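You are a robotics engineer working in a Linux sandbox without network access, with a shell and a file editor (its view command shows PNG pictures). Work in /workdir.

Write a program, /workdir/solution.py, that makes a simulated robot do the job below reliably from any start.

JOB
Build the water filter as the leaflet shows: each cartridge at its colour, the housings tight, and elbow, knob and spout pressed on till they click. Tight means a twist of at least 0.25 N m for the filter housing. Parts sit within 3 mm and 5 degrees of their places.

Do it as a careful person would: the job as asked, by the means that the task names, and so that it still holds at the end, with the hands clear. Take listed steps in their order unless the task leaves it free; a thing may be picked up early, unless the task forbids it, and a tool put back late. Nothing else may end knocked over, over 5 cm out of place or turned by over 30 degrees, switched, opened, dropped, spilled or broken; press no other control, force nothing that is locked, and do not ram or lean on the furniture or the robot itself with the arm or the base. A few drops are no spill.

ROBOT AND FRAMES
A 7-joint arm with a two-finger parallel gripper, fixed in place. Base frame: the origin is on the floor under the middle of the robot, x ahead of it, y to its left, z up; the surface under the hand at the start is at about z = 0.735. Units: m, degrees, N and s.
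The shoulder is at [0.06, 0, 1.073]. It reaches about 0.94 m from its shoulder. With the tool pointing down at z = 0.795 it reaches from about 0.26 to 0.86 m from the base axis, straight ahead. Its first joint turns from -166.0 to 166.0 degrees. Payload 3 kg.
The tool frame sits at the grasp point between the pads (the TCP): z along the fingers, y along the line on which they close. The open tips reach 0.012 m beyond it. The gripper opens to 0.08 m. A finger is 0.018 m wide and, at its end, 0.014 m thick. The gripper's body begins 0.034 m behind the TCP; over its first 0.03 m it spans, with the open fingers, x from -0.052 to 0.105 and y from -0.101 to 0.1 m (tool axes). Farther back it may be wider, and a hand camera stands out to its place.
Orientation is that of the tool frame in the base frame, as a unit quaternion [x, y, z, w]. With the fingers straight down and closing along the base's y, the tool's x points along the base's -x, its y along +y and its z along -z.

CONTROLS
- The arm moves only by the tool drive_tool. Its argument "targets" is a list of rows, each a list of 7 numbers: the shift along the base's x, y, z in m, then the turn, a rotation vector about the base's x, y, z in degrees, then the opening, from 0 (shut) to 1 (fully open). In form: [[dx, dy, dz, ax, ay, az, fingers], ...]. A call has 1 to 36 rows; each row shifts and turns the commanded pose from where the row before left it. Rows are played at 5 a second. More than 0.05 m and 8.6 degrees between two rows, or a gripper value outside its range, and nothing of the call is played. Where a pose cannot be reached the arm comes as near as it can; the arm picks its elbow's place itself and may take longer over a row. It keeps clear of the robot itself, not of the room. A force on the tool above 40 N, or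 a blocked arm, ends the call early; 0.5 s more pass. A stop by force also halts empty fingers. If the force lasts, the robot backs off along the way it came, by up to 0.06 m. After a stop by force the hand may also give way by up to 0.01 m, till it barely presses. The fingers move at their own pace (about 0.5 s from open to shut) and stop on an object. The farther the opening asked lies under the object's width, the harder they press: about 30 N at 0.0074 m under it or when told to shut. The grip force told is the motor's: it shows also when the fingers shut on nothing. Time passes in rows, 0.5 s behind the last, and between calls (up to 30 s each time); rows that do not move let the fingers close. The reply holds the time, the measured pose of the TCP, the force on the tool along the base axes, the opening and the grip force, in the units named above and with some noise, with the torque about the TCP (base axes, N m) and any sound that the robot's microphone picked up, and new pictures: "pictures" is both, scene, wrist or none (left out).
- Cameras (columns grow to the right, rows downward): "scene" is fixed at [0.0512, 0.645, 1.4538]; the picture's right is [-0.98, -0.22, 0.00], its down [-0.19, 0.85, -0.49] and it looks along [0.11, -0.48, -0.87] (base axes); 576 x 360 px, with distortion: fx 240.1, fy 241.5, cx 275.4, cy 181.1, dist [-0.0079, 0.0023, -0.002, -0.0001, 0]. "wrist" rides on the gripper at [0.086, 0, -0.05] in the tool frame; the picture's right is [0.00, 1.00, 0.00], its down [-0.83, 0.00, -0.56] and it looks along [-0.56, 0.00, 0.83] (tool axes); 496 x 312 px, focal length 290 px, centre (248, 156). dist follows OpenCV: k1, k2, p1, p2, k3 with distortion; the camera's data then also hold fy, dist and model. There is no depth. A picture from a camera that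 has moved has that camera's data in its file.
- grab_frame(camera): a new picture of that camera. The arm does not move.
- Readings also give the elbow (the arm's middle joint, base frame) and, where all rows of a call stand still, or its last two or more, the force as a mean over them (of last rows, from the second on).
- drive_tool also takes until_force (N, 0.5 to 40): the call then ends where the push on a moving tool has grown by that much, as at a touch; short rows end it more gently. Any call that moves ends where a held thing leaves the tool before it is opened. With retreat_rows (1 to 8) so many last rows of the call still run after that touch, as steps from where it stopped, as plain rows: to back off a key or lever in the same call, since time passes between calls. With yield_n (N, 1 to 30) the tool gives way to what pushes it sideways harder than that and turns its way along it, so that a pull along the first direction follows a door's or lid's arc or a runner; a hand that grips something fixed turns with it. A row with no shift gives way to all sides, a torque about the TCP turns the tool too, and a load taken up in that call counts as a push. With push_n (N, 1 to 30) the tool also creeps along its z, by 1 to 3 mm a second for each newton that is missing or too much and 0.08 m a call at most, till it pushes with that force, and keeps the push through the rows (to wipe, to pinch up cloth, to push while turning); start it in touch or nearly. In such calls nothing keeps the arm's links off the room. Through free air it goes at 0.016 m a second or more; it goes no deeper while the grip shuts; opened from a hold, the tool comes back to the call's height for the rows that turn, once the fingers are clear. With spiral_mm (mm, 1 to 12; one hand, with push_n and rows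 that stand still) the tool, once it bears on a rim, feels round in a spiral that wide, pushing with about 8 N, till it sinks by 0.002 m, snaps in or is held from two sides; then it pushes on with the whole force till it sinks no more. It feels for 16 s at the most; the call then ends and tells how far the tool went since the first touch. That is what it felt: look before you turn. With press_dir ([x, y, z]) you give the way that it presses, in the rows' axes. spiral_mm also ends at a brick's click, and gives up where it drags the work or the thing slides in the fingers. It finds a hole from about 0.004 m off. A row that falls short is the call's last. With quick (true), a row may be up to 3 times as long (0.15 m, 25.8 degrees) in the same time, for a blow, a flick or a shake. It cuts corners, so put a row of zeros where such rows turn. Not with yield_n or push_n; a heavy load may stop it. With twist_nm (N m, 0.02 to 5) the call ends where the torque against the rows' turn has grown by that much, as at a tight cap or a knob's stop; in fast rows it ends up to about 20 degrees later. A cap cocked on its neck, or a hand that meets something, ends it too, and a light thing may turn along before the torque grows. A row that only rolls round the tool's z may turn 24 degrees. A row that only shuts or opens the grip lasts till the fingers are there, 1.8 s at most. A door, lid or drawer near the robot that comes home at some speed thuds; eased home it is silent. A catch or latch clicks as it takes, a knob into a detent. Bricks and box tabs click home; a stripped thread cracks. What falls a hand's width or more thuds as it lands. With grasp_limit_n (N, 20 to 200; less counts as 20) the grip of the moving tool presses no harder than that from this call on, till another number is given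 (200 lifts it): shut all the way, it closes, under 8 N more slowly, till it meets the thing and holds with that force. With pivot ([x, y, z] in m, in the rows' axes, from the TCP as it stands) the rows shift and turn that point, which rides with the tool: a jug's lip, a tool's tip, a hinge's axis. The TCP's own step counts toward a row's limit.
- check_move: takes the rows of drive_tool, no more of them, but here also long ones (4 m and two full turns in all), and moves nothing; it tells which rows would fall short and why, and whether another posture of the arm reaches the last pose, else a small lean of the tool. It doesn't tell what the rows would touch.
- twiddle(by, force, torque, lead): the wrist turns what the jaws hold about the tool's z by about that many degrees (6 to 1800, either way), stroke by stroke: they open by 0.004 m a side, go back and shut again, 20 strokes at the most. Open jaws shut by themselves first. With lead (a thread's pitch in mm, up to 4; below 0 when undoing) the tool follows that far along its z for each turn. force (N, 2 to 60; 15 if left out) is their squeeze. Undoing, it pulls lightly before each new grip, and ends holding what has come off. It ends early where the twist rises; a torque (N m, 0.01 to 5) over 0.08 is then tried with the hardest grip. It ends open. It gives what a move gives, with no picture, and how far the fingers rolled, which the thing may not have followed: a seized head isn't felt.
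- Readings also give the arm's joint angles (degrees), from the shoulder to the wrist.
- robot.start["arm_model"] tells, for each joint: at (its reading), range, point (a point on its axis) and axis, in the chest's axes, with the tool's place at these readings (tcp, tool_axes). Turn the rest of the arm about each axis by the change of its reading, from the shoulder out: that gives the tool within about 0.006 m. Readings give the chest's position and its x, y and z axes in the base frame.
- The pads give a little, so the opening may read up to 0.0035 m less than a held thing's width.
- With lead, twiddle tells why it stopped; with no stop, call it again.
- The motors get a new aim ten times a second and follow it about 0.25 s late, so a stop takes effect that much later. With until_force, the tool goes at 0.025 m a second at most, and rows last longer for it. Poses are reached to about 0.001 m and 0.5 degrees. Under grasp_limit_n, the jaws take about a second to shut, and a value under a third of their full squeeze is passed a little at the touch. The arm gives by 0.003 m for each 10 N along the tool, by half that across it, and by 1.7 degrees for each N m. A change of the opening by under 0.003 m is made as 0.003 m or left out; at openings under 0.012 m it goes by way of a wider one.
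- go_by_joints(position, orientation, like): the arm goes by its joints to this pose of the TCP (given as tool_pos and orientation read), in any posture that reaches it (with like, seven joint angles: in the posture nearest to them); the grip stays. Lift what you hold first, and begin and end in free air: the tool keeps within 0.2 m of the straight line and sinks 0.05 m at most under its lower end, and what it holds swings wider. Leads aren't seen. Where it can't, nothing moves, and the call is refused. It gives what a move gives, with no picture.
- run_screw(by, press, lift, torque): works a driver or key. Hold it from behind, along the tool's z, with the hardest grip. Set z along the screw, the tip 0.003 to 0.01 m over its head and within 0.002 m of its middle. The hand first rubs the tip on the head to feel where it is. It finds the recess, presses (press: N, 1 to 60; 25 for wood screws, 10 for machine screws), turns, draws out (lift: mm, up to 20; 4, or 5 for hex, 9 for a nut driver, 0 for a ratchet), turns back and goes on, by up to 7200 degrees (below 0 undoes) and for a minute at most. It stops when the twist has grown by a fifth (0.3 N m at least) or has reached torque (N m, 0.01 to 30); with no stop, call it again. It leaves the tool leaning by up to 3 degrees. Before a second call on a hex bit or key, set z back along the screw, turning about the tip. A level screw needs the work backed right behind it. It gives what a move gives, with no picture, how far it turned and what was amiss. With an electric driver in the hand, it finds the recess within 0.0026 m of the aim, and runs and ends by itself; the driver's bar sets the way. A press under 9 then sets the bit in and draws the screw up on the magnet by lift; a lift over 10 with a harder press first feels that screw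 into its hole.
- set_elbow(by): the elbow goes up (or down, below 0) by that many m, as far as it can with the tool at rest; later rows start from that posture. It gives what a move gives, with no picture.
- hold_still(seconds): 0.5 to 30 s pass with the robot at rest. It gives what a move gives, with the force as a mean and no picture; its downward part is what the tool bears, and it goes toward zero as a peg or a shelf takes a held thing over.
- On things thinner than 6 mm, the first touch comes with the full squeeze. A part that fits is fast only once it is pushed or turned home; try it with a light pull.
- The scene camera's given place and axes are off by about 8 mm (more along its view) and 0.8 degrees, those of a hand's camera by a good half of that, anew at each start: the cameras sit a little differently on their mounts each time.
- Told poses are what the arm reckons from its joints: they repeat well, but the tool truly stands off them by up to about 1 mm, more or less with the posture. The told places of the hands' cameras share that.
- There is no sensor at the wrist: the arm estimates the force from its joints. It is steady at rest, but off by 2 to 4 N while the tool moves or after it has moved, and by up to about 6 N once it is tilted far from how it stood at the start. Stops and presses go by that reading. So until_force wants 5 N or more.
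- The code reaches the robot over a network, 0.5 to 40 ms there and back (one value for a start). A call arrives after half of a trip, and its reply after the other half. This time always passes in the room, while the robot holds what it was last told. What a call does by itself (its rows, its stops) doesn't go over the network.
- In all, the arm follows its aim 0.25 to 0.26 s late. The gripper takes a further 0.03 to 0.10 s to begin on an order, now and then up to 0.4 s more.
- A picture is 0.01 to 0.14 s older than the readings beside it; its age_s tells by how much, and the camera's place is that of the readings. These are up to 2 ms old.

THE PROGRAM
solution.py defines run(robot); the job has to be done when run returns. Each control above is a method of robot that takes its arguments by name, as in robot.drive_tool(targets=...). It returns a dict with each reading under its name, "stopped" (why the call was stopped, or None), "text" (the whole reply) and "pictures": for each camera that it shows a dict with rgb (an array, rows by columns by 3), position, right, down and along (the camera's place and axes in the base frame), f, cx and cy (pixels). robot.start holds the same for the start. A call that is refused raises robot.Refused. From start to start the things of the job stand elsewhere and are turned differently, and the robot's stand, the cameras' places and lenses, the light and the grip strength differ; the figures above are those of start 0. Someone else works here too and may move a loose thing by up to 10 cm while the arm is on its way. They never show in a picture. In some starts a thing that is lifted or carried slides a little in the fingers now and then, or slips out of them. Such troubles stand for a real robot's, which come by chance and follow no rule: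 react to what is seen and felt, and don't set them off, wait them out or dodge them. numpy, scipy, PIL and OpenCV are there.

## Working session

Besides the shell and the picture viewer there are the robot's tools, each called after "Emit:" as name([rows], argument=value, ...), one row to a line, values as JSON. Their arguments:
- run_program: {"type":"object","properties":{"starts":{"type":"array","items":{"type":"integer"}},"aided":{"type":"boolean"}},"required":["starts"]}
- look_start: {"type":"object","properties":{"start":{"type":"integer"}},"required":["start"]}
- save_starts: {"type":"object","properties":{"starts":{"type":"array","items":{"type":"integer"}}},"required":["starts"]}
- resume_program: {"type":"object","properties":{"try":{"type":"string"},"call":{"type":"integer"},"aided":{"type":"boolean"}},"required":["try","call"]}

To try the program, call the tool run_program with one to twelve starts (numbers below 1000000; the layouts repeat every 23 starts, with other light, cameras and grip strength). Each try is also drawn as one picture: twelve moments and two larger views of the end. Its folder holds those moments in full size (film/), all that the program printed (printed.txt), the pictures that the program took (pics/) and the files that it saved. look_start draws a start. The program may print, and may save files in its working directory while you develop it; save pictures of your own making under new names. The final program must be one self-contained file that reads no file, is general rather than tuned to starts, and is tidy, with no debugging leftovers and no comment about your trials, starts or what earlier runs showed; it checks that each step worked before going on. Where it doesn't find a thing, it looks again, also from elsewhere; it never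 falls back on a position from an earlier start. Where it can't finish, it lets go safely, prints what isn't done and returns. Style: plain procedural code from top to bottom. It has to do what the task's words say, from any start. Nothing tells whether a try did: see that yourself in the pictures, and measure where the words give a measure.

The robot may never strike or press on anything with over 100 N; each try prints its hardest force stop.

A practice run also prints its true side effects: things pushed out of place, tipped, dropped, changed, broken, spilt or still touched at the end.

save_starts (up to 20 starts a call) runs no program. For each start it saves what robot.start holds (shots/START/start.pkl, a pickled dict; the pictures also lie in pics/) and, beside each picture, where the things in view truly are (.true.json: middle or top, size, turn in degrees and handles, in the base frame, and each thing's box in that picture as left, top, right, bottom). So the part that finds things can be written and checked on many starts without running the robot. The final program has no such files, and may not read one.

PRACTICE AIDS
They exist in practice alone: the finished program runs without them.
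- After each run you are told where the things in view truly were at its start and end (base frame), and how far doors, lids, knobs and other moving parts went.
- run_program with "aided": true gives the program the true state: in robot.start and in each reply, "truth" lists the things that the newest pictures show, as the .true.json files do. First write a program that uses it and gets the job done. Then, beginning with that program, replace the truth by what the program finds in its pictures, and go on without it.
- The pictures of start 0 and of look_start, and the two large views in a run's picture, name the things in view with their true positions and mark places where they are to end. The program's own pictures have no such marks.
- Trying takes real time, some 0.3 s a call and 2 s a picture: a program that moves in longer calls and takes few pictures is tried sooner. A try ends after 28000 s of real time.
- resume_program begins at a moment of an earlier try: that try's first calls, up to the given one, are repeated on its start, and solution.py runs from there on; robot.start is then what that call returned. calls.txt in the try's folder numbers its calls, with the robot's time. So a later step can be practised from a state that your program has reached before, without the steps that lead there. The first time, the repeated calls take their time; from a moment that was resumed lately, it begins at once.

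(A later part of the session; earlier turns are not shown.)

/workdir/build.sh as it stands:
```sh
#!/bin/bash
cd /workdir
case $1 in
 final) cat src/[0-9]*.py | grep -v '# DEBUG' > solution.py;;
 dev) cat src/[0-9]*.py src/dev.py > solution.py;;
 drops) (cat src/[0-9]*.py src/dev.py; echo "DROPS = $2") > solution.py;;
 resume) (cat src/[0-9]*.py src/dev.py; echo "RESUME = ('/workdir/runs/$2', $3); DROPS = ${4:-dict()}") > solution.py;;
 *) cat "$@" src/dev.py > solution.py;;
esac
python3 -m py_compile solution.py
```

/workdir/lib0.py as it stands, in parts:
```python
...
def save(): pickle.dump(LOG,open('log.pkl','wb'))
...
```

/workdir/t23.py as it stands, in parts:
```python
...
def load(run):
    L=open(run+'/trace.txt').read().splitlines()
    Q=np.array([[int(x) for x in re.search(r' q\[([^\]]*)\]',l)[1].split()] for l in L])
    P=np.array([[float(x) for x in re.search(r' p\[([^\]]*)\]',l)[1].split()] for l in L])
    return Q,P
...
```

Emit:
run_program(starts=[100,101,102,103,104,105,106,107,108,109,110,111], aided=false)

```text
start 100: the program ran to its end; ended at 1469 s after 628 calls; force stops 0; side effects: none; picture: runs/040_start100/film.png
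truly, at the start (base frame, m): filter base middle [0.71, -0.16, 0.783], turned -90.0 degrees; housing seal middle [0.575, -0.002, 0.762], turned -90.0 degrees; sediment cartridge middle [0.593, -0.539, 0.784], turned 160.0 degrees; housing seal middle [0.575, -0.09, 0.762], turned -90.0 degrees; carbon cartridge middle [0.535, -0.417, 0.796], turned 134.0 degrees; housing seal middle [0.575, -0.178, 0.762], turned -90.0 degrees; mineral cartridge middle [0.487, -0.513, 0.784], turned 41.0 degrees; filter housing middle [0.804, 0.155, 0.774], turned 137.0 degrees; filter housing middle [0.645, 0.131, 0.774], turned 36.0 degrees; filter housing middle [0.549, 0.178, 0.774], turned -180.0 degrees; spout middle [0.712, -0.427, 0.845], turned -130.0 degrees; tap knob middle [0.57, -0.32, 0.756], turned -90.0 degrees; inlet elbow middle [0.576, -0.265, 0.763], turned 180.0 degrees; seal rest middle [0.575, -0.09, 0.753], turned -90.0 degrees
truly, at the end (base frame, m): filter base middle [0.71, -0.159, 0.783], turned -90.0 degrees; housing seal middle [0.711, -0.249, 0.784], turned -122.0 degrees; sediment cartridge middle [0.711, -0.069, 0.848], turned -163.0 degrees; housing seal middle [0.711, -0.069, 0.784], turned -97.0 degrees; carbon cartridge middle [0.71, -0.159, 0.848], turned 156.0 degrees; housing seal middle [0.711, -0.16, 0.784], turned -108.0 degrees; mineral cartridge middle [0.71, -0.25, 0.848], turned 67.0 degrees; filter housing middle [0.71, -0.159, 0.848], turned -127.0 degrees; filter housing middle [0.71, -0.069, 0.848], turned -105.0 degrees; filter housing middle [0.71, -0.249, 0.848], turned -44.0 degrees; spout middle [0.703, -0.316, 0.867], turned -90.0 degrees; tap knob middle [0.683, -0.316, 0.791], turned -128.0 degrees; inlet elbow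 middle [0.711, 0.003, 0.797], turned -91.0 degrees; seal rest middle [0.575, -0.09, 0.753], turned -90.0 degrees
The water filter is built.

start 101: the program ran to its end; ended at 1667 s after 707 calls; force stops 0; side effects: none; picture: runs/040_start101/film.png
truly, at the start (base frame, m): filter base middle [0.642, 0.416, 0.783], turned -44.0 degrees; housing seal middle [0.434, 0.428, 0.762], turned -44.0 degrees; sediment cartridge middle [0.893, 0.038, 0.752], turned 39.0 degrees; housing seal middle [0.498, 0.367, 0.762], turned -44.0 degrees; carbon cartridge middle [0.575, 0.089, 0.752], turned -45.0 degrees; housing seal middle [0.561, 0.306, 0.762], turned -44.0 degrees; mineral cartridge middle [0.819, -0.032, 0.751], turned 46.0 degrees; filter housing middle [0.327, 0.685, 0.768], turned 139.0 degrees; filter housing middle [0.41, 0.533, 0.808], turned -44.0 degrees; filter housing middle [0.325, 0.57, 0.774], turned -118.0 degrees; spout middle [0.835, 0.232, 0.845], turned -84.0 degrees; tap knob middle [0.683, 0.203, 0.756], turned 8.0 degrees; inlet elbow middle [0.624, 0.246, 0.763], turned -134.0 degrees; seal rest middle [0.498, 0.367, 0.753], turned -44.0 degrees; walnut pastry board middle [0.614, 0.387, 0.741], turned -44.0 degrees
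truly, at the end (base frame, m): filter base middle [0.641, 0.416, 0.783], turned -44.0 degrees; housing seal middle [0.706, 0.353, 0.784], turned -97.0 degrees; sediment cartridge middle [0.577, 0.479, 0.848], turned 90.0 degrees; housing seal middle [0.577, 0.479, 0.784], turned -49.0 degrees; carbon cartridge middle [0.642, 0.416, 0.848], turned -12.0 degrees; housing seal middle [0.642, 0.416, 0.784], turned -55.0 degrees; mineral cartridge middle [0.706, 0.354, 0.848], turned -66.0 degrees; filter housing middle [0.641, 0.416, 0.848], turned -73.0 degrees; filter housing middle [0.577, 0.479, 0.848], turned -60.0 degrees; filter housing middle [0.705, 0.353, 0.848], turned -179.0 degrees; spout middle [0.748, 0.301, 0.867], turned -44.0 degrees; tap knob middle [0.735, 0.287, 0.791], turned -33.0 degrees; inlet elbow middle [0.525, 0.53, 0.797], turned -45.0 degrees; seal rest middle [0.501, 0.364, 0.753], turned -44.0 degrees; walnut pastry board middle [0.614, 0.387, 0.741], turned -44.0 degrees
The water filter is built.

start 102: the program ran to its end; ended at 1744 s after 735 calls; force stops 0; side effects: none; picture: runs/040_start102/film.png
truly, at the start (base frame, m): filter base middle [0.573, 0.482, 0.783], turned -44.0 degrees; housing seal middle [0.373, 0.511, 0.762], turned -45.0 degrees; sediment cartridge middle [0.862, 0.162, 0.751], turned 44.0 degrees; housing seal middle [0.435, 0.449, 0.762], turned -45.0 degrees; carbon cartridge middle [0.541, 0.151, 0.751], turned 135.0 degrees; housing seal middle [0.497, 0.387, 0.762], turned -45.0 degrees; mineral cartridge middle [0.714, 0.175, 0.796], turned 26.0 degrees; filter housing middle [0.277, 0.748, 0.769], turned 135.0 degrees; filter housing middle [0.35, 0.616, 0.808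], turned -45.0 degrees; filter housing middle [0.236, 0.644, 0.774], turned 135.0 degrees; spout middle [0.77, 0.308, 0.845], turned -85.0 degrees; tap knob middle [0.594, 0.283, 0.756], turned -45.0 degrees; inlet elbow middle [0.564, 0.329, 0.76], turned 69.0 degrees
truly, at the end (base frame, m): filter base middle [0.573, 0.481, 0.783], turned -44.0 degrees; housing seal middle [0.638, 0.419, 0.784], turned -97.0 degrees; sediment cartridge middle [0.509, 0.543, 0.848], turned 164.0 degrees; housing seal middle [0.509, 0.544, 0.784], turned -34.0 degrees; carbon cartridge middle [0.574, 0.481, 0.848], turned 54.0 degrees; housing seal middle [0.574, 0.481, 0.784], turned -51.0 degrees; mineral cartridge middle [0.638, 0.419, 0.848], turned 40.0 degrees; filter housing middle [0.638, 0.419, 0.848], turned -90.0 degrees; filter housing middle [0.509, 0.544, 0.848], turned -60.0 degrees; filter housing middle [0.573, 0.481, 0.848], turned -52.0 degrees; spout middle [0.681, 0.367, 0.867], turned -44.0 degrees; tap knob middle [0.668, 0.353, 0.791], turned -96.0 degrees; inlet elbow middle [0.456, 0.594, 0.797], turned -44.0 degrees
Slipped out of the fingers: carbon
The water filter is built.

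start 103: the program ran to its end; ended at 1783 s after 788 calls; force stops 0; side effects: none; picture: runs/040_start103/film.png
truly, at the start (base frame, m): filter base middle [0.701, 0.484, 0.783], turned -50.0 degrees; housing seal middle [0.479, 0.476, 0.762], turned -45.0 degrees; sediment cartridge middle [0.93, 0.151, 0.784], turned 44.0 degrees; housing seal middle [0.541, 0.414, 0.762], turned -45.0 degrees; carbon cartridge middle [0.716, 0.17, 0.796], turned -58.0 degrees; housing seal middle [0.603, 0.351, 0.762], turned -45.0 degrees; mineral cartridge middle [0.762, 0.034, 0.784], turned -75.0 degrees; filter housing middle [0.456, 0.581, 0.808], turned -45.0 degrees; filter housing middle [0.368, 0.629, 0.774], turned 135.0 degrees; spout middle [0.876, 0.273, 0.845], turned -85.0 degrees; tap knob middle [0.7, 0.247, 0.756], turned -45.0 degrees; inlet elbow middle [0.685, 0.32, 0.76], turned 141.0 degrees; seal rest middle [0.541, 0.414, 0.753], turned -45.0 degrees
truly, at the end (base frame, m): filter base middle [0.702, 0.484, 0.783], turned -50.0 degrees; housing seal middle [0.759, 0.415, 0.784], turned -43.0 degrees; sediment cartridge middle [0.644, 0.553, 0.848], turned 117.0 degrees; carbon cartridge middle [0.701, 0.484, 0.848], turned -120.0 degrees; housing seal middle [0.702, 0.485, 0.784], turned 159.0 degrees; mineral cartridge middle [0.759, 0.415, 0.848], turned -108.0 degrees; filter housing middle [0.759, 0.415, 0.848], turned 63.0 degrees; filter housing middle [0.644, 0.553, 0.848], turned -139.0 degrees; filter housing middle [0.702, 0.484, 0.848], turned -177.0 degrees; spout middle [0.797, 0.359, 0.867], turned -50.0 degrees; tap knob middle [0.781, 0.347, 0.791], turned -105.0 degrees; inlet elbow middle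 [0.597, 0.609, 0.797], turned -48.0 degrees; seal rest middle [0.536, 0.416, 0.753], turned -45.0 degrees
Slipped out of the fingers: seal
The water filter is built.

start 104: the program ran to its end; ended at 1616 s after 693 calls; force stops 0; side effects: none; picture: runs/040_start104/film.png
truly, at the start (base frame, m): filter base middle [0.615, 0.46, 0.783], turned -45.0 degrees; housing seal middle [0.408, 0.476, 0.762], turned -45.0 degrees; sediment cartridge middle [0.792, 0.184, 0.796], turned -45.0 degrees; housing seal middle [0.47, 0.414, 0.762], turned -45.0 degrees; carbon cartridge middle [0.706, 0.185, 0.796], turned 77.0 degrees; housing seal middle [0.532, 0.351, 0.762], turned -45.0 degrees; mineral cartridge middle [0.827, 0.111, 0.784], turned -24.0 degrees; filter housing middle [0.412, 0.708, 0.774], turned 111.0 degrees; filter housing middle [0.373, 0.615, 0.774], turned -73.0 degrees; filter housing middle [0.261, 0.586, 0.774], turned -120.0 degrees; spout middle [0.806, 0.273, 0.845], turned -85.0 degrees; tap knob middle [0.666, 0.235, 0.756], turned 98.0 degrees; inlet elbow middle [0.594, 0.29, 0.763], turned -135.0 degrees; seal rest middle [0.47, 0.414, 0.753], turned -45.0 degrees
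truly, at the end (base frame, m): filter base middle [0.615, 0.46, 0.783], turned -45.0 degrees; sediment cartridge middle [0.551, 0.524, 0.848], turned -63.0 degrees; housing seal middle [0.552, 0.524, 0.784], turned -32.0 degrees; carbon cartridge middle [0.615, 0.46, 0.848], turned 97.0 degrees; housing seal middle [0.615, 0.461, 0.784], turned -46.0 degrees; mineral cartridge middle [0.678, 0.396, 0.848], turned 27.0 degrees; filter housing middle [0.678, 0.397, 0.848], turned 1.0 degrees; filter housing middle [0.551, 0.524, 0.848], turned -7.0 degrees; filter housing middle [0.615, 0.46, 0.848], turned -8.0 degrees; spout middle [0.721, 0.344, 0.867], turned -45.0 degrees; tap knob middle [0.706, 0.33, 0.791], turned 52.0 degrees; inlet elbow middle [0.5, 0.575, 0.797], turned -46.0 degrees; seal rest middle [0.47, 0.415, 0.753], turned -45.0 degrees
The water filter is built.

start 105: the program ran to its end; ended at 1635 s after 701 calls; force stops 0; side effects: none; picture: runs/040_start105/film.png
truly, at the start (base frame, m): filter base middle [0.686, 0.46, 0.783], turned -45.0 degrees; housing seal middle [0.479, 0.476, 0.762], turned -45.0 degrees; sediment cartridge middle [0.891, 0.062, 0.751], turned 22.0 degrees; housing seal middle [0.541, 0.414, 0.762], turned -45.0 degrees; carbon cartridge middle [0.737, 0.156, 0.796], turned -83.0 degrees; housing seal middle [0.603, 0.351, 0.762], turned -45.0 degrees; mineral cartridge middle [0.856, 0.023, 0.752], turned -142.0 degrees; filter housing middle [0.514, 0.699, 0.774], turned 146.0 degrees; filter housing middle [0.483, 0.591, 0.774], turned -156.0 degrees; filter housing middle [0.354, 0.529, 0.774], turned -57.0 degrees; spout middle [0.876, 0.273, 0.845], turned -85.0 degrees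; tap knob middle [0.7, 0.247, 0.756], turned -45.0 degrees; inlet elbow middle [0.665, 0.29, 0.763], turned -135.0 degrees
truly, at the end (base frame, m): filter base middle [0.687, 0.46, 0.783], turned -45.0 degrees; housing seal middle [0.751, 0.396, 0.784], turned 131.0 degrees; sediment cartridge middle [0.623, 0.523, 0.848], turned 51.0 degrees; housing seal middle [0.624, 0.523, 0.784], turned -44.0 degrees; carbon cartridge middle [0.687, 0.459, 0.848], turned -54.0 degrees; housing seal middle [0.687, 0.46, 0.784], turned -45.0 degrees; mineral cartridge middle [0.751, 0.396, 0.848], turned -38.0 degrees; filter housing middle [0.75, 0.396, 0.848], turned 120.0 degrees; filter housing middle [0.687, 0.46, 0.848], turned 50.0 degrees; filter housing middle [0.623, 0.523, 0.848], turned 69.0 degrees; spout middle [0.793, 0.344, 0.867], turned -45.0 degrees; tap knob middle [0.779, 0.33, 0.791], turned -92.0 degrees; inlet elbow middle [0.571, 0.574, 0.797], turned -46.0 degrees
The water filter is built.

start 106: the program ran to its end; ended at 1510 s after 639 calls; force stops 0; side effects: none; picture: runs/040_start106/film.png
truly, at the start (base frame, m): filter base middle [0.728, 0.342, 0.783], turned -45.0 degrees; housing seal middle [0.521, 0.358, 0.762], turned -45.0 degrees; sediment cartridge middle [0.956, -0.004, 0.784], turned -108.0 degrees; housing seal middle [0.583, 0.295, 0.762], turned -45.0 degrees; carbon cartridge middle [0.81, 0.098, 0.796], turned -59.0 degrees; housing seal middle [0.645, 0.233, 0.762], turned -45.0 degrees; mineral cartridge middle [0.858, -0.022, 0.796], turned -125.0 degrees; filter housing middle [0.458, 0.62, 0.769], turned 135.0 degrees; filter housing middle [0.498, 0.462, 0.808], turned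 -45.0 degrees; filter housing middle [0.421, 0.514, 0.773], turned 135.0 degrees; spout middle [0.919, 0.155, 0.845], turned -85.0 degrees; tap knob middle [0.742, 0.13, 0.756], turned -45.0 degrees; inlet elbow middle [0.707, 0.172, 0.763], turned -135.0 degrees; seal rest middle [0.583, 0.295, 0.753], turned -45.0 degrees; walnut pastry board middle [0.7, 0.313, 0.741], turned -45.0 degrees
truly, at the end (base frame, m): filter base middle [0.728, 0.341, 0.783], turned -45.0 degrees; housing seal middle [0.791, 0.277, 0.784], turned -78.0 degrees; sediment cartridge middle [0.665, 0.406, 0.848], turned -163.0 degrees; housing seal middle [0.664, 0.404, 0.784], turned -63.0 degrees; carbon cartridge middle [0.728, 0.342, 0.848], turned -35.0 degrees; housing seal middle [0.727, 0.341, 0.784], turned -76.0 degrees; mineral cartridge middle [0.791, 0.278, 0.848], turned -117.0 degrees; filter housing middle [0.728, 0.341, 0.848], turned 33.0 degrees; filter housing middle [0.664, 0.405, 0.848], turned -66.0 degrees; filter housing middle [0.791, 0.278, 0.848], turned 68.0 degrees; spout middle [0.834, 0.225, 0.867], turned -45.0 degrees; tap knob middle [0.819, 0.211, 0.791], turned -81.0 degrees; inlet elbow middle [0.613, 0.457, 0.797], turned -45.0 degrees; seal rest middle [0.584, 0.295, 0.753], turned -45.0 degrees; walnut pastry board middle [0.7, 0.313, 0.741], turned -45.0 degrees
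The water filter is built.

start 107: the program ran to its end; ended at 1590 s after 678 calls; force stops 0; side effects: none; picture: runs/040_start107/film.png
truly, at the start (base frame, m): filter base middle [0.651, 0.495, 0.783], turned -45.0 degrees; housing seal middle [0.443, 0.511, 0.762], turned -45.0 degrees; sediment cartridge middle [0.827, 0.219, 0.796], turned -45.0 degrees; housing seal middle [0.506, 0.449, 0.762], turned -45.0 degrees; carbon cartridge middle [0.663, 0.162, 0.784], turned -67.0 degrees; housing seal middle [0.568, 0.387, 0.762], turned -45.0 degrees; mineral cartridge middle [0.771, 0.182, 0.796], turned 149.0 degrees; filter housing middle [0.434, 0.762, 0.774], turned 44.0 degrees; filter housing middle [0.46, 0.644, 0.774], turned -143.0 degrees; filter housing middle [0.34, 0.589, 0.774], turned 11.0 degrees; spout middle [0.841, 0.308, 0.845], turned -85.0 degrees; tap knob middle [0.671, 0.265, 0.756], turned -120.0 degrees; inlet elbow middle [0.655, 0.356, 0.76], turned -23.0 degrees; seal rest middle [0.506, 0.449, 0.753], turned -45.0 degrees
truly, at the end (base frame, m): filter base middle [0.651, 0.495, 0.783], turned -45.0 degrees; housing seal middle [0.714, 0.431, 0.784], turned -35.0 degrees; sediment cartridge middle [0.588, 0.558, 0.848], turned -52.0 degrees; housing seal middle [0.588, 0.558, 0.784], turned -49.0 degrees; carbon cartridge middle [0.651, 0.494, 0.848], turned 60.0 degrees; housing seal middle [0.651, 0.494, 0.784], turned -55.0 degrees; mineral cartridge middle [0.715, 0.431, 0.848], turned 163.0 degrees; filter housing middle [0.715, 0.431, 0.848], turned 67.0 degrees; filter housing middle [0.587, 0.558, 0.848], turned 113.0 degrees; filter housing middle [0.651, 0.495, 0.848], turned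 67.0 degrees; spout middle [0.757, 0.378, 0.867], turned -45.0 degrees; tap knob middle [0.743, 0.364, 0.791], turned -129.0 degrees; inlet elbow middle [0.536, 0.61, 0.797], turned -44.0 degrees; seal rest middle [0.506, 0.449, 0.753], turned -45.0 degrees
The water filter is built.

start 108: the program ran to its end; ended at 1794 s after 764 calls; force stops 0; side effects: none; picture: runs/040_start108/film.png
truly, at the start (base frame, m): filter base middle [0.686, 0.459, 0.783], turned -45.0 degrees; housing seal middle [0.479, 0.476, 0.762], turned -45.0 degrees; sediment cartridge middle [0.929, 0.111, 0.751], turned 44.0 degrees; housing seal middle [0.541, 0.414, 0.762], turned -45.0 degrees; carbon cartridge middle [0.699, 0.128, 0.784], turned 31.0 degrees; housing seal middle [0.603, 0.351, 0.762], turned -45.0 degrees; mineral cartridge middle [0.808, 0.03, 0.784], turned 141.0 degrees; filter housing middle [0.523, 0.673, 0.774], turned 91.0 degrees; filter housing middle [0.456, 0.58, 0.808], turned -45.0 degrees; filter housing middle [0.34, 0.54, 0.773], turned -123.0 degrees; spout middle [0.876, 0.272, 0.845], turned -85.0 degrees; tap knob middle [0.7, 0.247, 0.756], turned -45.0 degrees; inlet elbow middle [0.693, 0.316, 0.76], turned 76.0 degrees; seal rest middle [0.541, 0.414, 0.753], turned -45.0 degrees; walnut pastry board middle [0.658, 0.431, 0.741], turned -45.0 degrees
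truly, at the end (base frame, m): filter base middle [0.688, 0.463, 0.783], turned -44.0 degrees; housing seal middle [0.753, 0.401, 0.784], turned -61.0 degrees; sediment cartridge middle [0.624, 0.526, 0.848], turned -179.0 degrees; housing seal middle [0.623, 0.526, 0.784], turned -47.0 degrees; carbon cartridge middle [0.688, 0.463, 0.848], turned -46.0 degrees; housing seal middle [0.688, 0.464, 0.784], turned -43.0 degrees; mineral cartridge middle [0.752, 0.4, 0.848], turned 95.0 degrees; filter housing middle [0.752, 0.4, 0.848], turned 174.0 degrees; filter housing middle [0.624, 0.526, 0.848], turned -58.0 degrees; filter housing middle [0.688, 0.463, 0.848], turned 70.0 degrees; spout middle [0.795, 0.348, 0.867], turned -44.0 degrees; tap knob middle [0.781, 0.334, 0.791], turned -97.0 degrees; inlet elbow middle [0.572, 0.577, 0.797], turned -44.0 degrees; seal rest middle [0.544, 0.411, 0.753], turned -45.0 degrees; walnut pastry board middle [0.658, 0.432, 0.741], turned -45.0 degrees
Slipped out of the fingers: seal
Slipped out of the fingers: housing
Slipped out of the fingers: housing
The water filter is built.

start 109: the program ran to its end; ended at 2162 s after 917 calls; force stops 0; side effects: none; picture: runs/040_start109/film.png
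truly, at the start (base frame, m): filter base middle [0.615, 0.53, 0.783], turned -45.0 degrees; housing seal middle [0.408, 0.547, 0.762], turned -45.0 degrees; sediment cartridge middle [0.87, 0.209, 0.784], turned 143.0 degrees; housing seal middle [0.47, 0.484, 0.762], turned -45.0 degrees; carbon cartridge middle [0.727, 0.277, 0.796], turned -16.0 degrees; housing seal middle [0.532, 0.422, 0.762], turned -45.0 degrees; mineral cartridge middle [0.752, 0.113, 0.784], turned -13.0 degrees; filter housing middle [0.442, 0.786, 0.774], turned -120.0 degrees; filter housing middle [0.385, 0.651, 0.808], turned -45.0 degrees; filter housing middle [0.31, 0.596, 0.774], turned -134.0 degrees; spout middle [0.806, 0.343, 0.845], turned -85.0 degrees; tap knob middle [0.66, 0.326, 0.756], turned 72.0 degrees; inlet elbow middle [0.594, 0.361, 0.763], turned -135.0 degrees; seal rest middle [0.47, 0.484, 0.753], turned -45.0 degrees
truly, at the end (base frame, m): filter base middle [0.616, 0.53, 0.783], turned -45.0 degrees; housing seal middle [0.68, 0.466, 0.784], turned -64.0 degrees; sediment cartridge middle [0.553, 0.594, 0.848], turned -123.0 degrees; carbon cartridge middle [0.616, 0.53, 0.848], turned 12.0 degrees; mineral cartridge middle [0.68, 0.467, 0.848], turned 12.0 degrees; filter housing middle [0.616, 0.53, 0.848], turned 75.0 degrees; filter housing middle [0.552, 0.594, 0.848], turned -65.0 degrees; filter housing middle [0.68, 0.467, 0.848], turned -134.0 degrees; spout middle [0.722, 0.414, 0.867], turned -45.0 degrees; tap knob middle [0.708, 0.4, 0.791], turned 68.0 degrees; inlet elbow middle [0.501, 0.645, 0.797], turned -46.0 degrees
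Slipped out of the fingers: spout
Slipped out of the fingers: spout
The water filter is built.

start 110: the program ran to its end; ended at 1941 s after 808 calls; force stops 0; side effects: none; picture: runs/040_start110/film.png
truly, at the start (base frame, m): filter base middle [0.629, 0.465, 0.783], turned 121.0 degrees; housing seal middle [0.408, 0.476, 0.762], turned -45.0 degrees; sediment cartridge middle [0.784, 0.159, 0.796], turned 12.0 degrees; housing seal middle [0.47, 0.414, 0.762], turned -45.0 degrees; carbon cartridge middle [0.611, 0.141, 0.784], turned -61.0 degrees; housing seal middle [0.532, 0.351, 0.762], turned -45.0 degrees; mineral cartridge middle [0.716, 0.035, 0.784], turned 93.0 degrees; filter housing middle [0.3, 0.734, 0.762], turned -115.0 degrees; filter housing middle [0.385, 0.581, 0.808], turned -45.0 degrees; filter housing middle [0.297, 0.539, 0.774], turned 15.0 degrees; spout middle [0.806, 0.273, 0.845], turned -85.0 degrees; tap knob middle [0.629, 0.247, 0.756], turned -45.0 degrees; inlet elbow middle [0.603, 0.301, 0.76], turned 50.0 degrees
truly, at the end (base frame, m): filter base middle [0.629, 0.466, 0.783], turned 121.0 degrees; housing seal middle [0.584, 0.544, 0.784], turned -92.0 degrees; sediment cartridge middle [0.675, 0.389, 0.848], turned -1.0 degrees; housing seal middle [0.63, 0.466, 0.784], turned -37.0 degrees; carbon cartridge middle [0.63, 0.466, 0.848], turned 11.0 degrees; housing seal middle [0.676, 0.389, 0.784], turned -74.0 degrees; mineral cartridge middle [0.584, 0.543, 0.848], turned 136.0 degrees; filter housing middle [0.583, 0.543, 0.848], turned -148.0 degrees; filter housing middle [0.676, 0.388, 0.848], turned -86.0 degrees; filter housing middle [0.629, 0.466, 0.848],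 turned 46.0 degrees; spout middle [0.555, 0.604, 0.867], turned 121.0 degrees; tap knob middle [0.572, 0.615, 0.791], turned -179.0 degrees; inlet elbow middle [0.713, 0.326, 0.797], turned 120.0 degrees
Slipped out of the fingers: housing
Slipped out of the fingers: housing
Slipped out of the fingers: housing
The water filter is built.

start 111: the program ran to its end; ended at 1635 s after 712 calls; force stops 0; side effects: none; picture: runs/040_start111/film.png
truly, at the start (base frame, m): filter base middle [0.721, 0.424, 0.783], turned -45.0 degrees; housing seal middle [0.514, 0.44, 0.762], turned -45.0 degrees; sediment cartridge middle [0.955, 0.115, 0.784], turned 109.0 degrees; housing seal middle [0.576, 0.378, 0.762], turned -45.0 degrees; carbon cartridge middle [0.829, 0.177, 0.796], turned 115.0 degrees; housing seal middle [0.639, 0.316, 0.762], turned -45.0 degrees; mineral cartridge middle [0.815, -0.049, 0.752], turned -44.0 degrees; filter housing middle [0.451, 0.728, 0.768], turned 135.0 degrees; filter housing middle [0.52, 0.553, 0.774], turned 20.0 degrees; filter housing middle [0.382, 0.495, 0.774], turned -135.0 degrees; spout middle [0.912, 0.237, 0.845], turned -85.0 degrees; tap knob middle [0.735, 0.212, 0.756], turned -45.0 degrees; inlet elbow middle [0.701, 0.255, 0.763], turned -135.0 degrees; seal rest middle [0.576, 0.378, 0.753], turned -45.0 degrees; walnut pastry board middle [0.693, 0.396, 0.741], turned -45.0 degrees
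truly, at the end (base frame, m): filter base middle [0.721, 0.424, 0.783], turned -45.0 degrees; housing seal middle [0.785, 0.361, 0.784], turned -9.0 degrees; sediment cartridge middle [0.658, 0.488, 0.848], turned -49.0 degrees; housing seal middle [0.657, 0.488, 0.784], turned -56.0 degrees; carbon cartridge middle [0.721, 0.425, 0.848], turned 132.0 degrees; housing seal middle [0.721, 0.424, 0.784], turned -67.0 degrees; mineral cartridge middle [0.785, 0.361, 0.848], turned -125.0 degrees; filter housing middle [0.784, 0.361, 0.848], turned 176.0 degrees; filter housing middle [0.721, 0.424, 0.848], turned -159.0 degrees; filter housing middle [0.657, 0.488, 0.848], turned 67.0 degrees; spout middle [0.826, 0.308, 0.867], turned -46.0 degrees; tap knob middle [0.812, 0.294, 0.791], turned -82.0 degrees; inlet elbow middle [0.606, 0.54, 0.797], turned -46.0 degrees; seal rest middle [0.578, 0.378, 0.753], turned -45.0 degrees; walnut pastry board middle [0.693, 0.396, 0.741], turned -45.0 degrees
The water filter is built.
```

```bash
cd /workdir && cp solution.py final_v1.py && ls runs/040_start109 runs/040_start109/film | head -40; head -5 runs/040_start109/calls.txt; cat runs/040_start109/printed.txt | tail
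```

```text
runs/040_start109:
calls.txt
film
film.png
pics
printed.txt
solution.py

runs/040_start109/film:
00_0s.png
01_84s.png
02_125s.png
03_206s.png
04_324s.png
05_520s.png
06_717s.png
07_981s.png
08_1207s.png
09_1507s.png
10_1760s.png
11_2162s.png
1 4.2 s drive_tool
2 4.9 s drive_tool
3 7.8 s drive_tool
4 8.5 s drive_tool
5 11.4 s drive_tool
Slipped out of the fingers: spout
Slipped out of the fingers: spout
The water filter is built.
```

View /workdir/runs/040_start109/film.png

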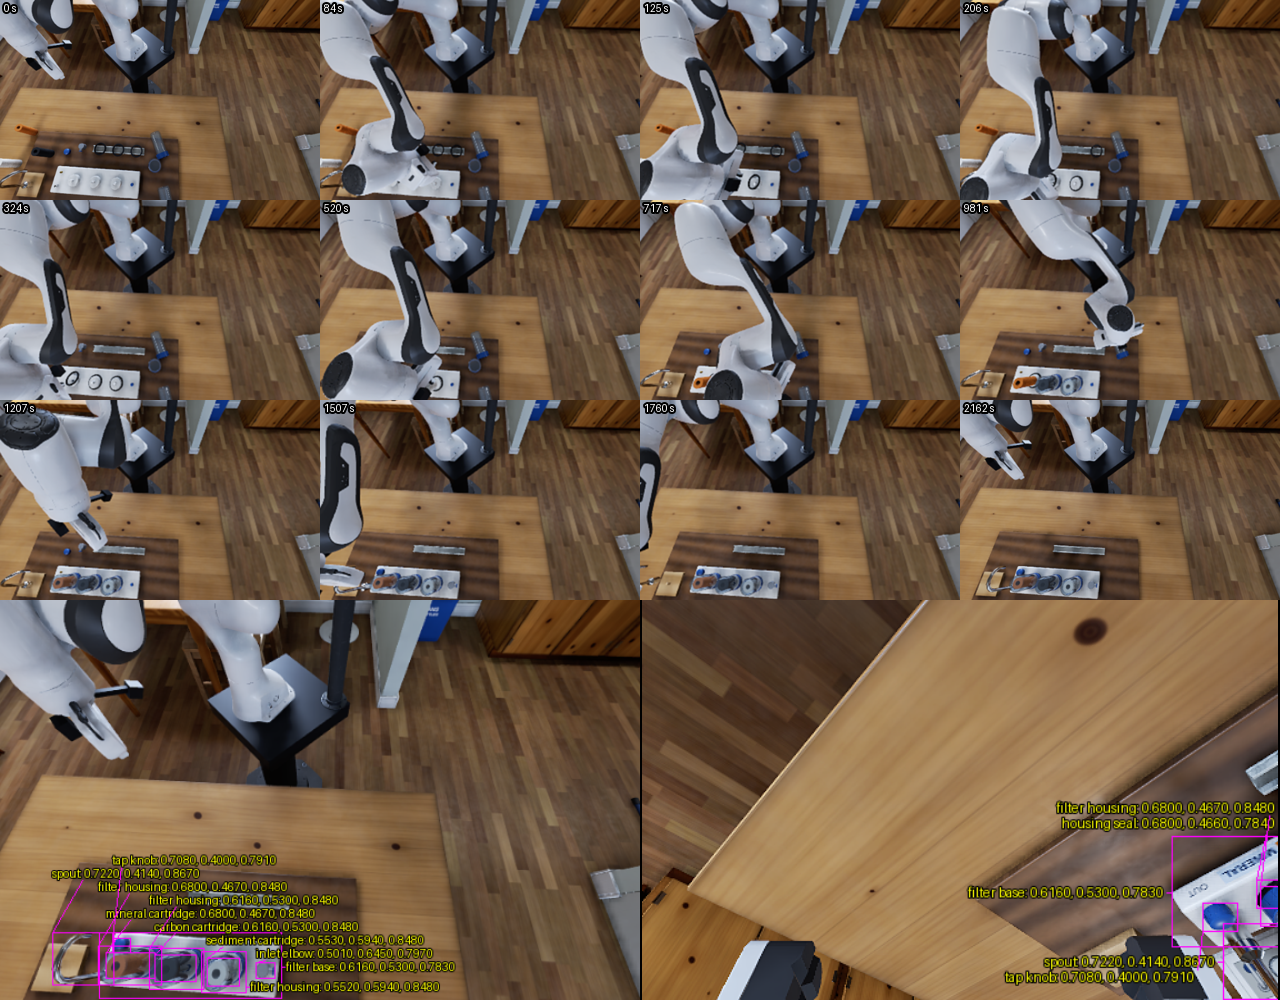

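```bash
cd /workdir && cat > seals.py <<'EOF'
import sys,glob,json,numpy as np
from PIL import Image, ImageDraw
for r in sys.argv[1:]:
    f=sorted(glob.glob(r+'/pics/*wrist.png')); print(r,len(f),f[-1]); 
print(open(f[20].replace('.png','.json')).read()[:600])
EOF
python3 seals.py runs/040_start103 runs/040_start104 runs/040_start109; ls runs/040_start103/film runs/040_start104/film | tr '\n' ' '; sed -n '150,170p' runs/040_start103/calls.txt
```

```text
runs/040_start103 208 runs/040_start103/pics/847_wrist.png
runs/040_start104 180 runs/040_start104/pics/750_wrist.png
runs/040_start109 254 runs/040_start109/pics/979_wrist.png
{"position": [0.6329, 0.4695, 0.9012], "right": [-0.8225, -0.5687, 0.0005], "down": [-0.3267, 0.4732, 0.8182], "along": [-0.4656, 0.6728, -0.575], "f": 290.4, "cx": 248.0, "cy": 156.0, "age_s": 0.029}
runs/040_start103/film: 00_0s.png 01_42s.png 02_124s.png 03_186s.png 04_292s.png 05_415s.png 06_642s.png 07_887s.png 08_1099s.png 09_1287s.png 10_1598s.png 11_1783s.png  runs/040_start104/film: 00_0s.png 01_38s.png 02_123s.png 03_190s.png 04_261s.png 05_368s.png 06_572s.png 07_793s.png 08_979s.png 09_1145s.png 10_1412s.png 11_1616s.png 150 297.2 s drive_tool
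151 297.9 s drive_tool
152 303.1 s drive_tool
153 303.8 s drive_tool
154 312.9 s drive_tool
155 313.6 s drive_tool
156 318.6 s drive_tool
157 319.3 s drive_tool
158 322.7 s drive_tool
159 323.4 s drive_tool
160 328.3 s drive_tool
161 332.9 s drive_tool
162 333.7 s drive_tool
163 335.6 s drive_tool
164 336.6 s drive_tool
165 337.5 s drive_tool
166 339.3 s drive_tool
167 343.3 s drive_tool
168 344.1 s drive_tool
169 345.2 s drive_tool
170 345.9 s drive_tool
```

```bash
cd /workdir && cat > seals.py <<'EOF'
# montage: per run, wrist pictures taken with open fingers that look at the base, spread over the cartridge stage
import sys,glob,json,numpy as np
from PIL import Image, ImageDraw
rows=[]
for r,lo,hi in [('runs/040_start103',170,330),('runs/040_start104',150,300),('runs/040_start109',170,330)]:
    base={'103':(0.701,0.484),'104':(0.615,0.46),'109':(0.616,0.53)}[r[-3:]]
    c=[]
    for f in sorted(glob.glob(r+'/pics/*wrist.png')):
        n=int(f.split('/')[-1][:3])
        if not lo<=n<=hi+40: continue
        j=json.load(open(f.replace('.png','.json'))); d=np.array([*base,0.785])-j['position']; L=np.linalg.norm(d)
        a=np.degrees(np.arccos(d@j['along']/L))
        if a<24 and L>0.22: c.append((n,f))
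    pick=[c[k] for k in np.linspace(0,len(c)-1,3).astype(int)]
    row=[]
    for n,f in pick:
        im=Image.open(f).convert('RGB'); ImageDraw.Draw(im).text((4,4),f'{r[-3:]} #{n}',fill='yellow'); row.append(np.array(im))
    rows.append(np.hstack(row))
Image.fromarray(np.vstack(rows)).save('v/seals_check.png')
EOF
python3 seals.py
```

```text
/workdir/seals.py:12: RuntimeWarning: invalid value encountered in arccos
  a=np.degrees(np.arccos(d@j['along']/L))
```

View /workdir/v/seals_check.png

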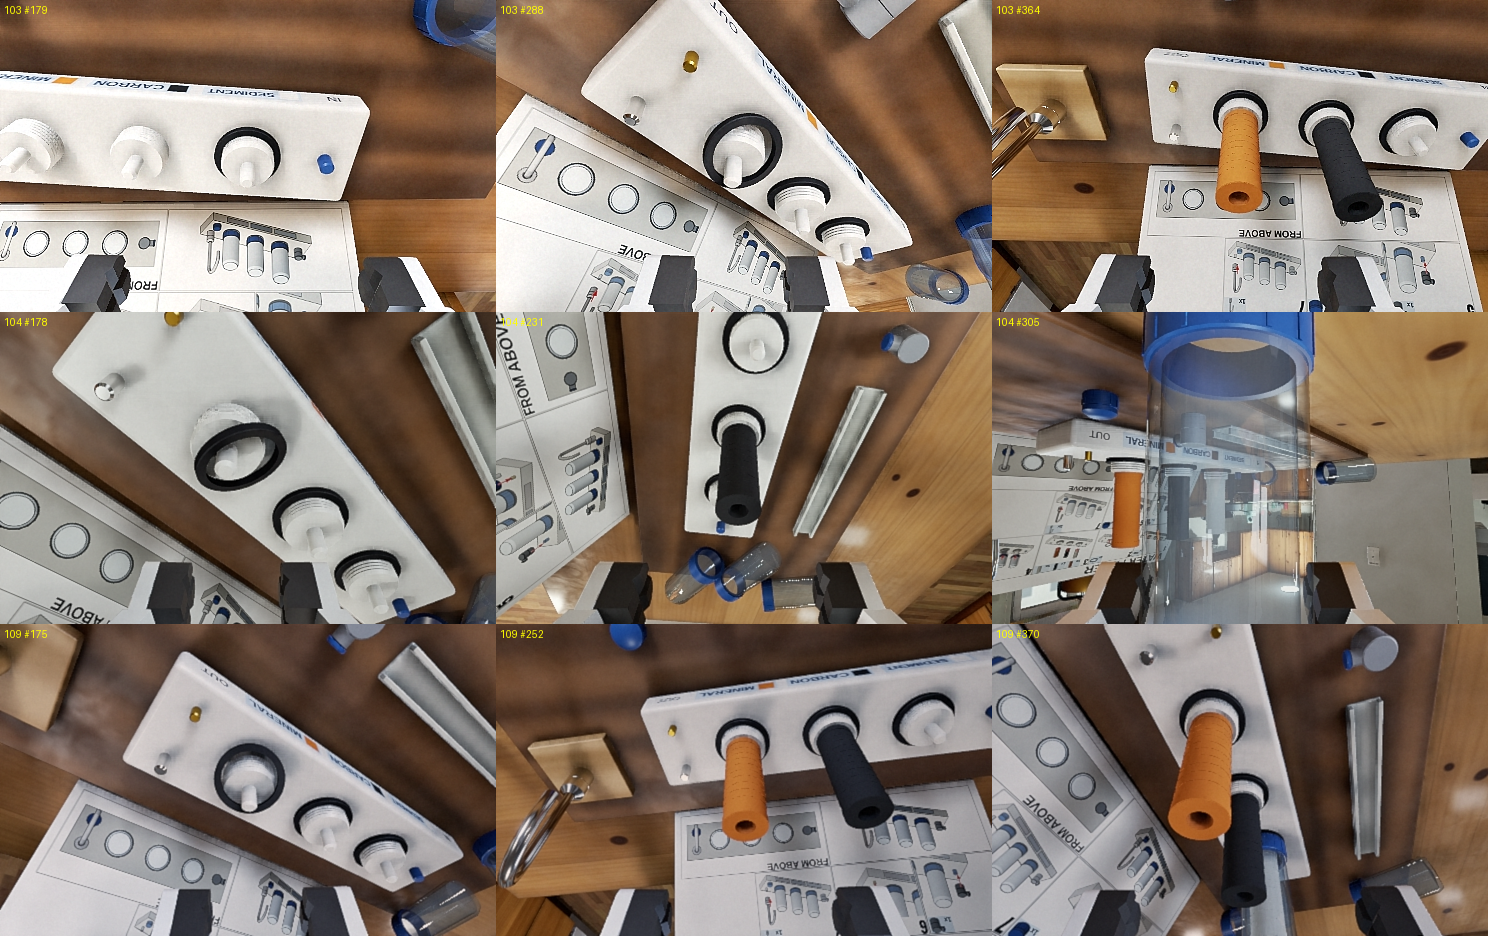

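```bash
cd /workdir && ./build.sh dev
```

```text
(no output)
```

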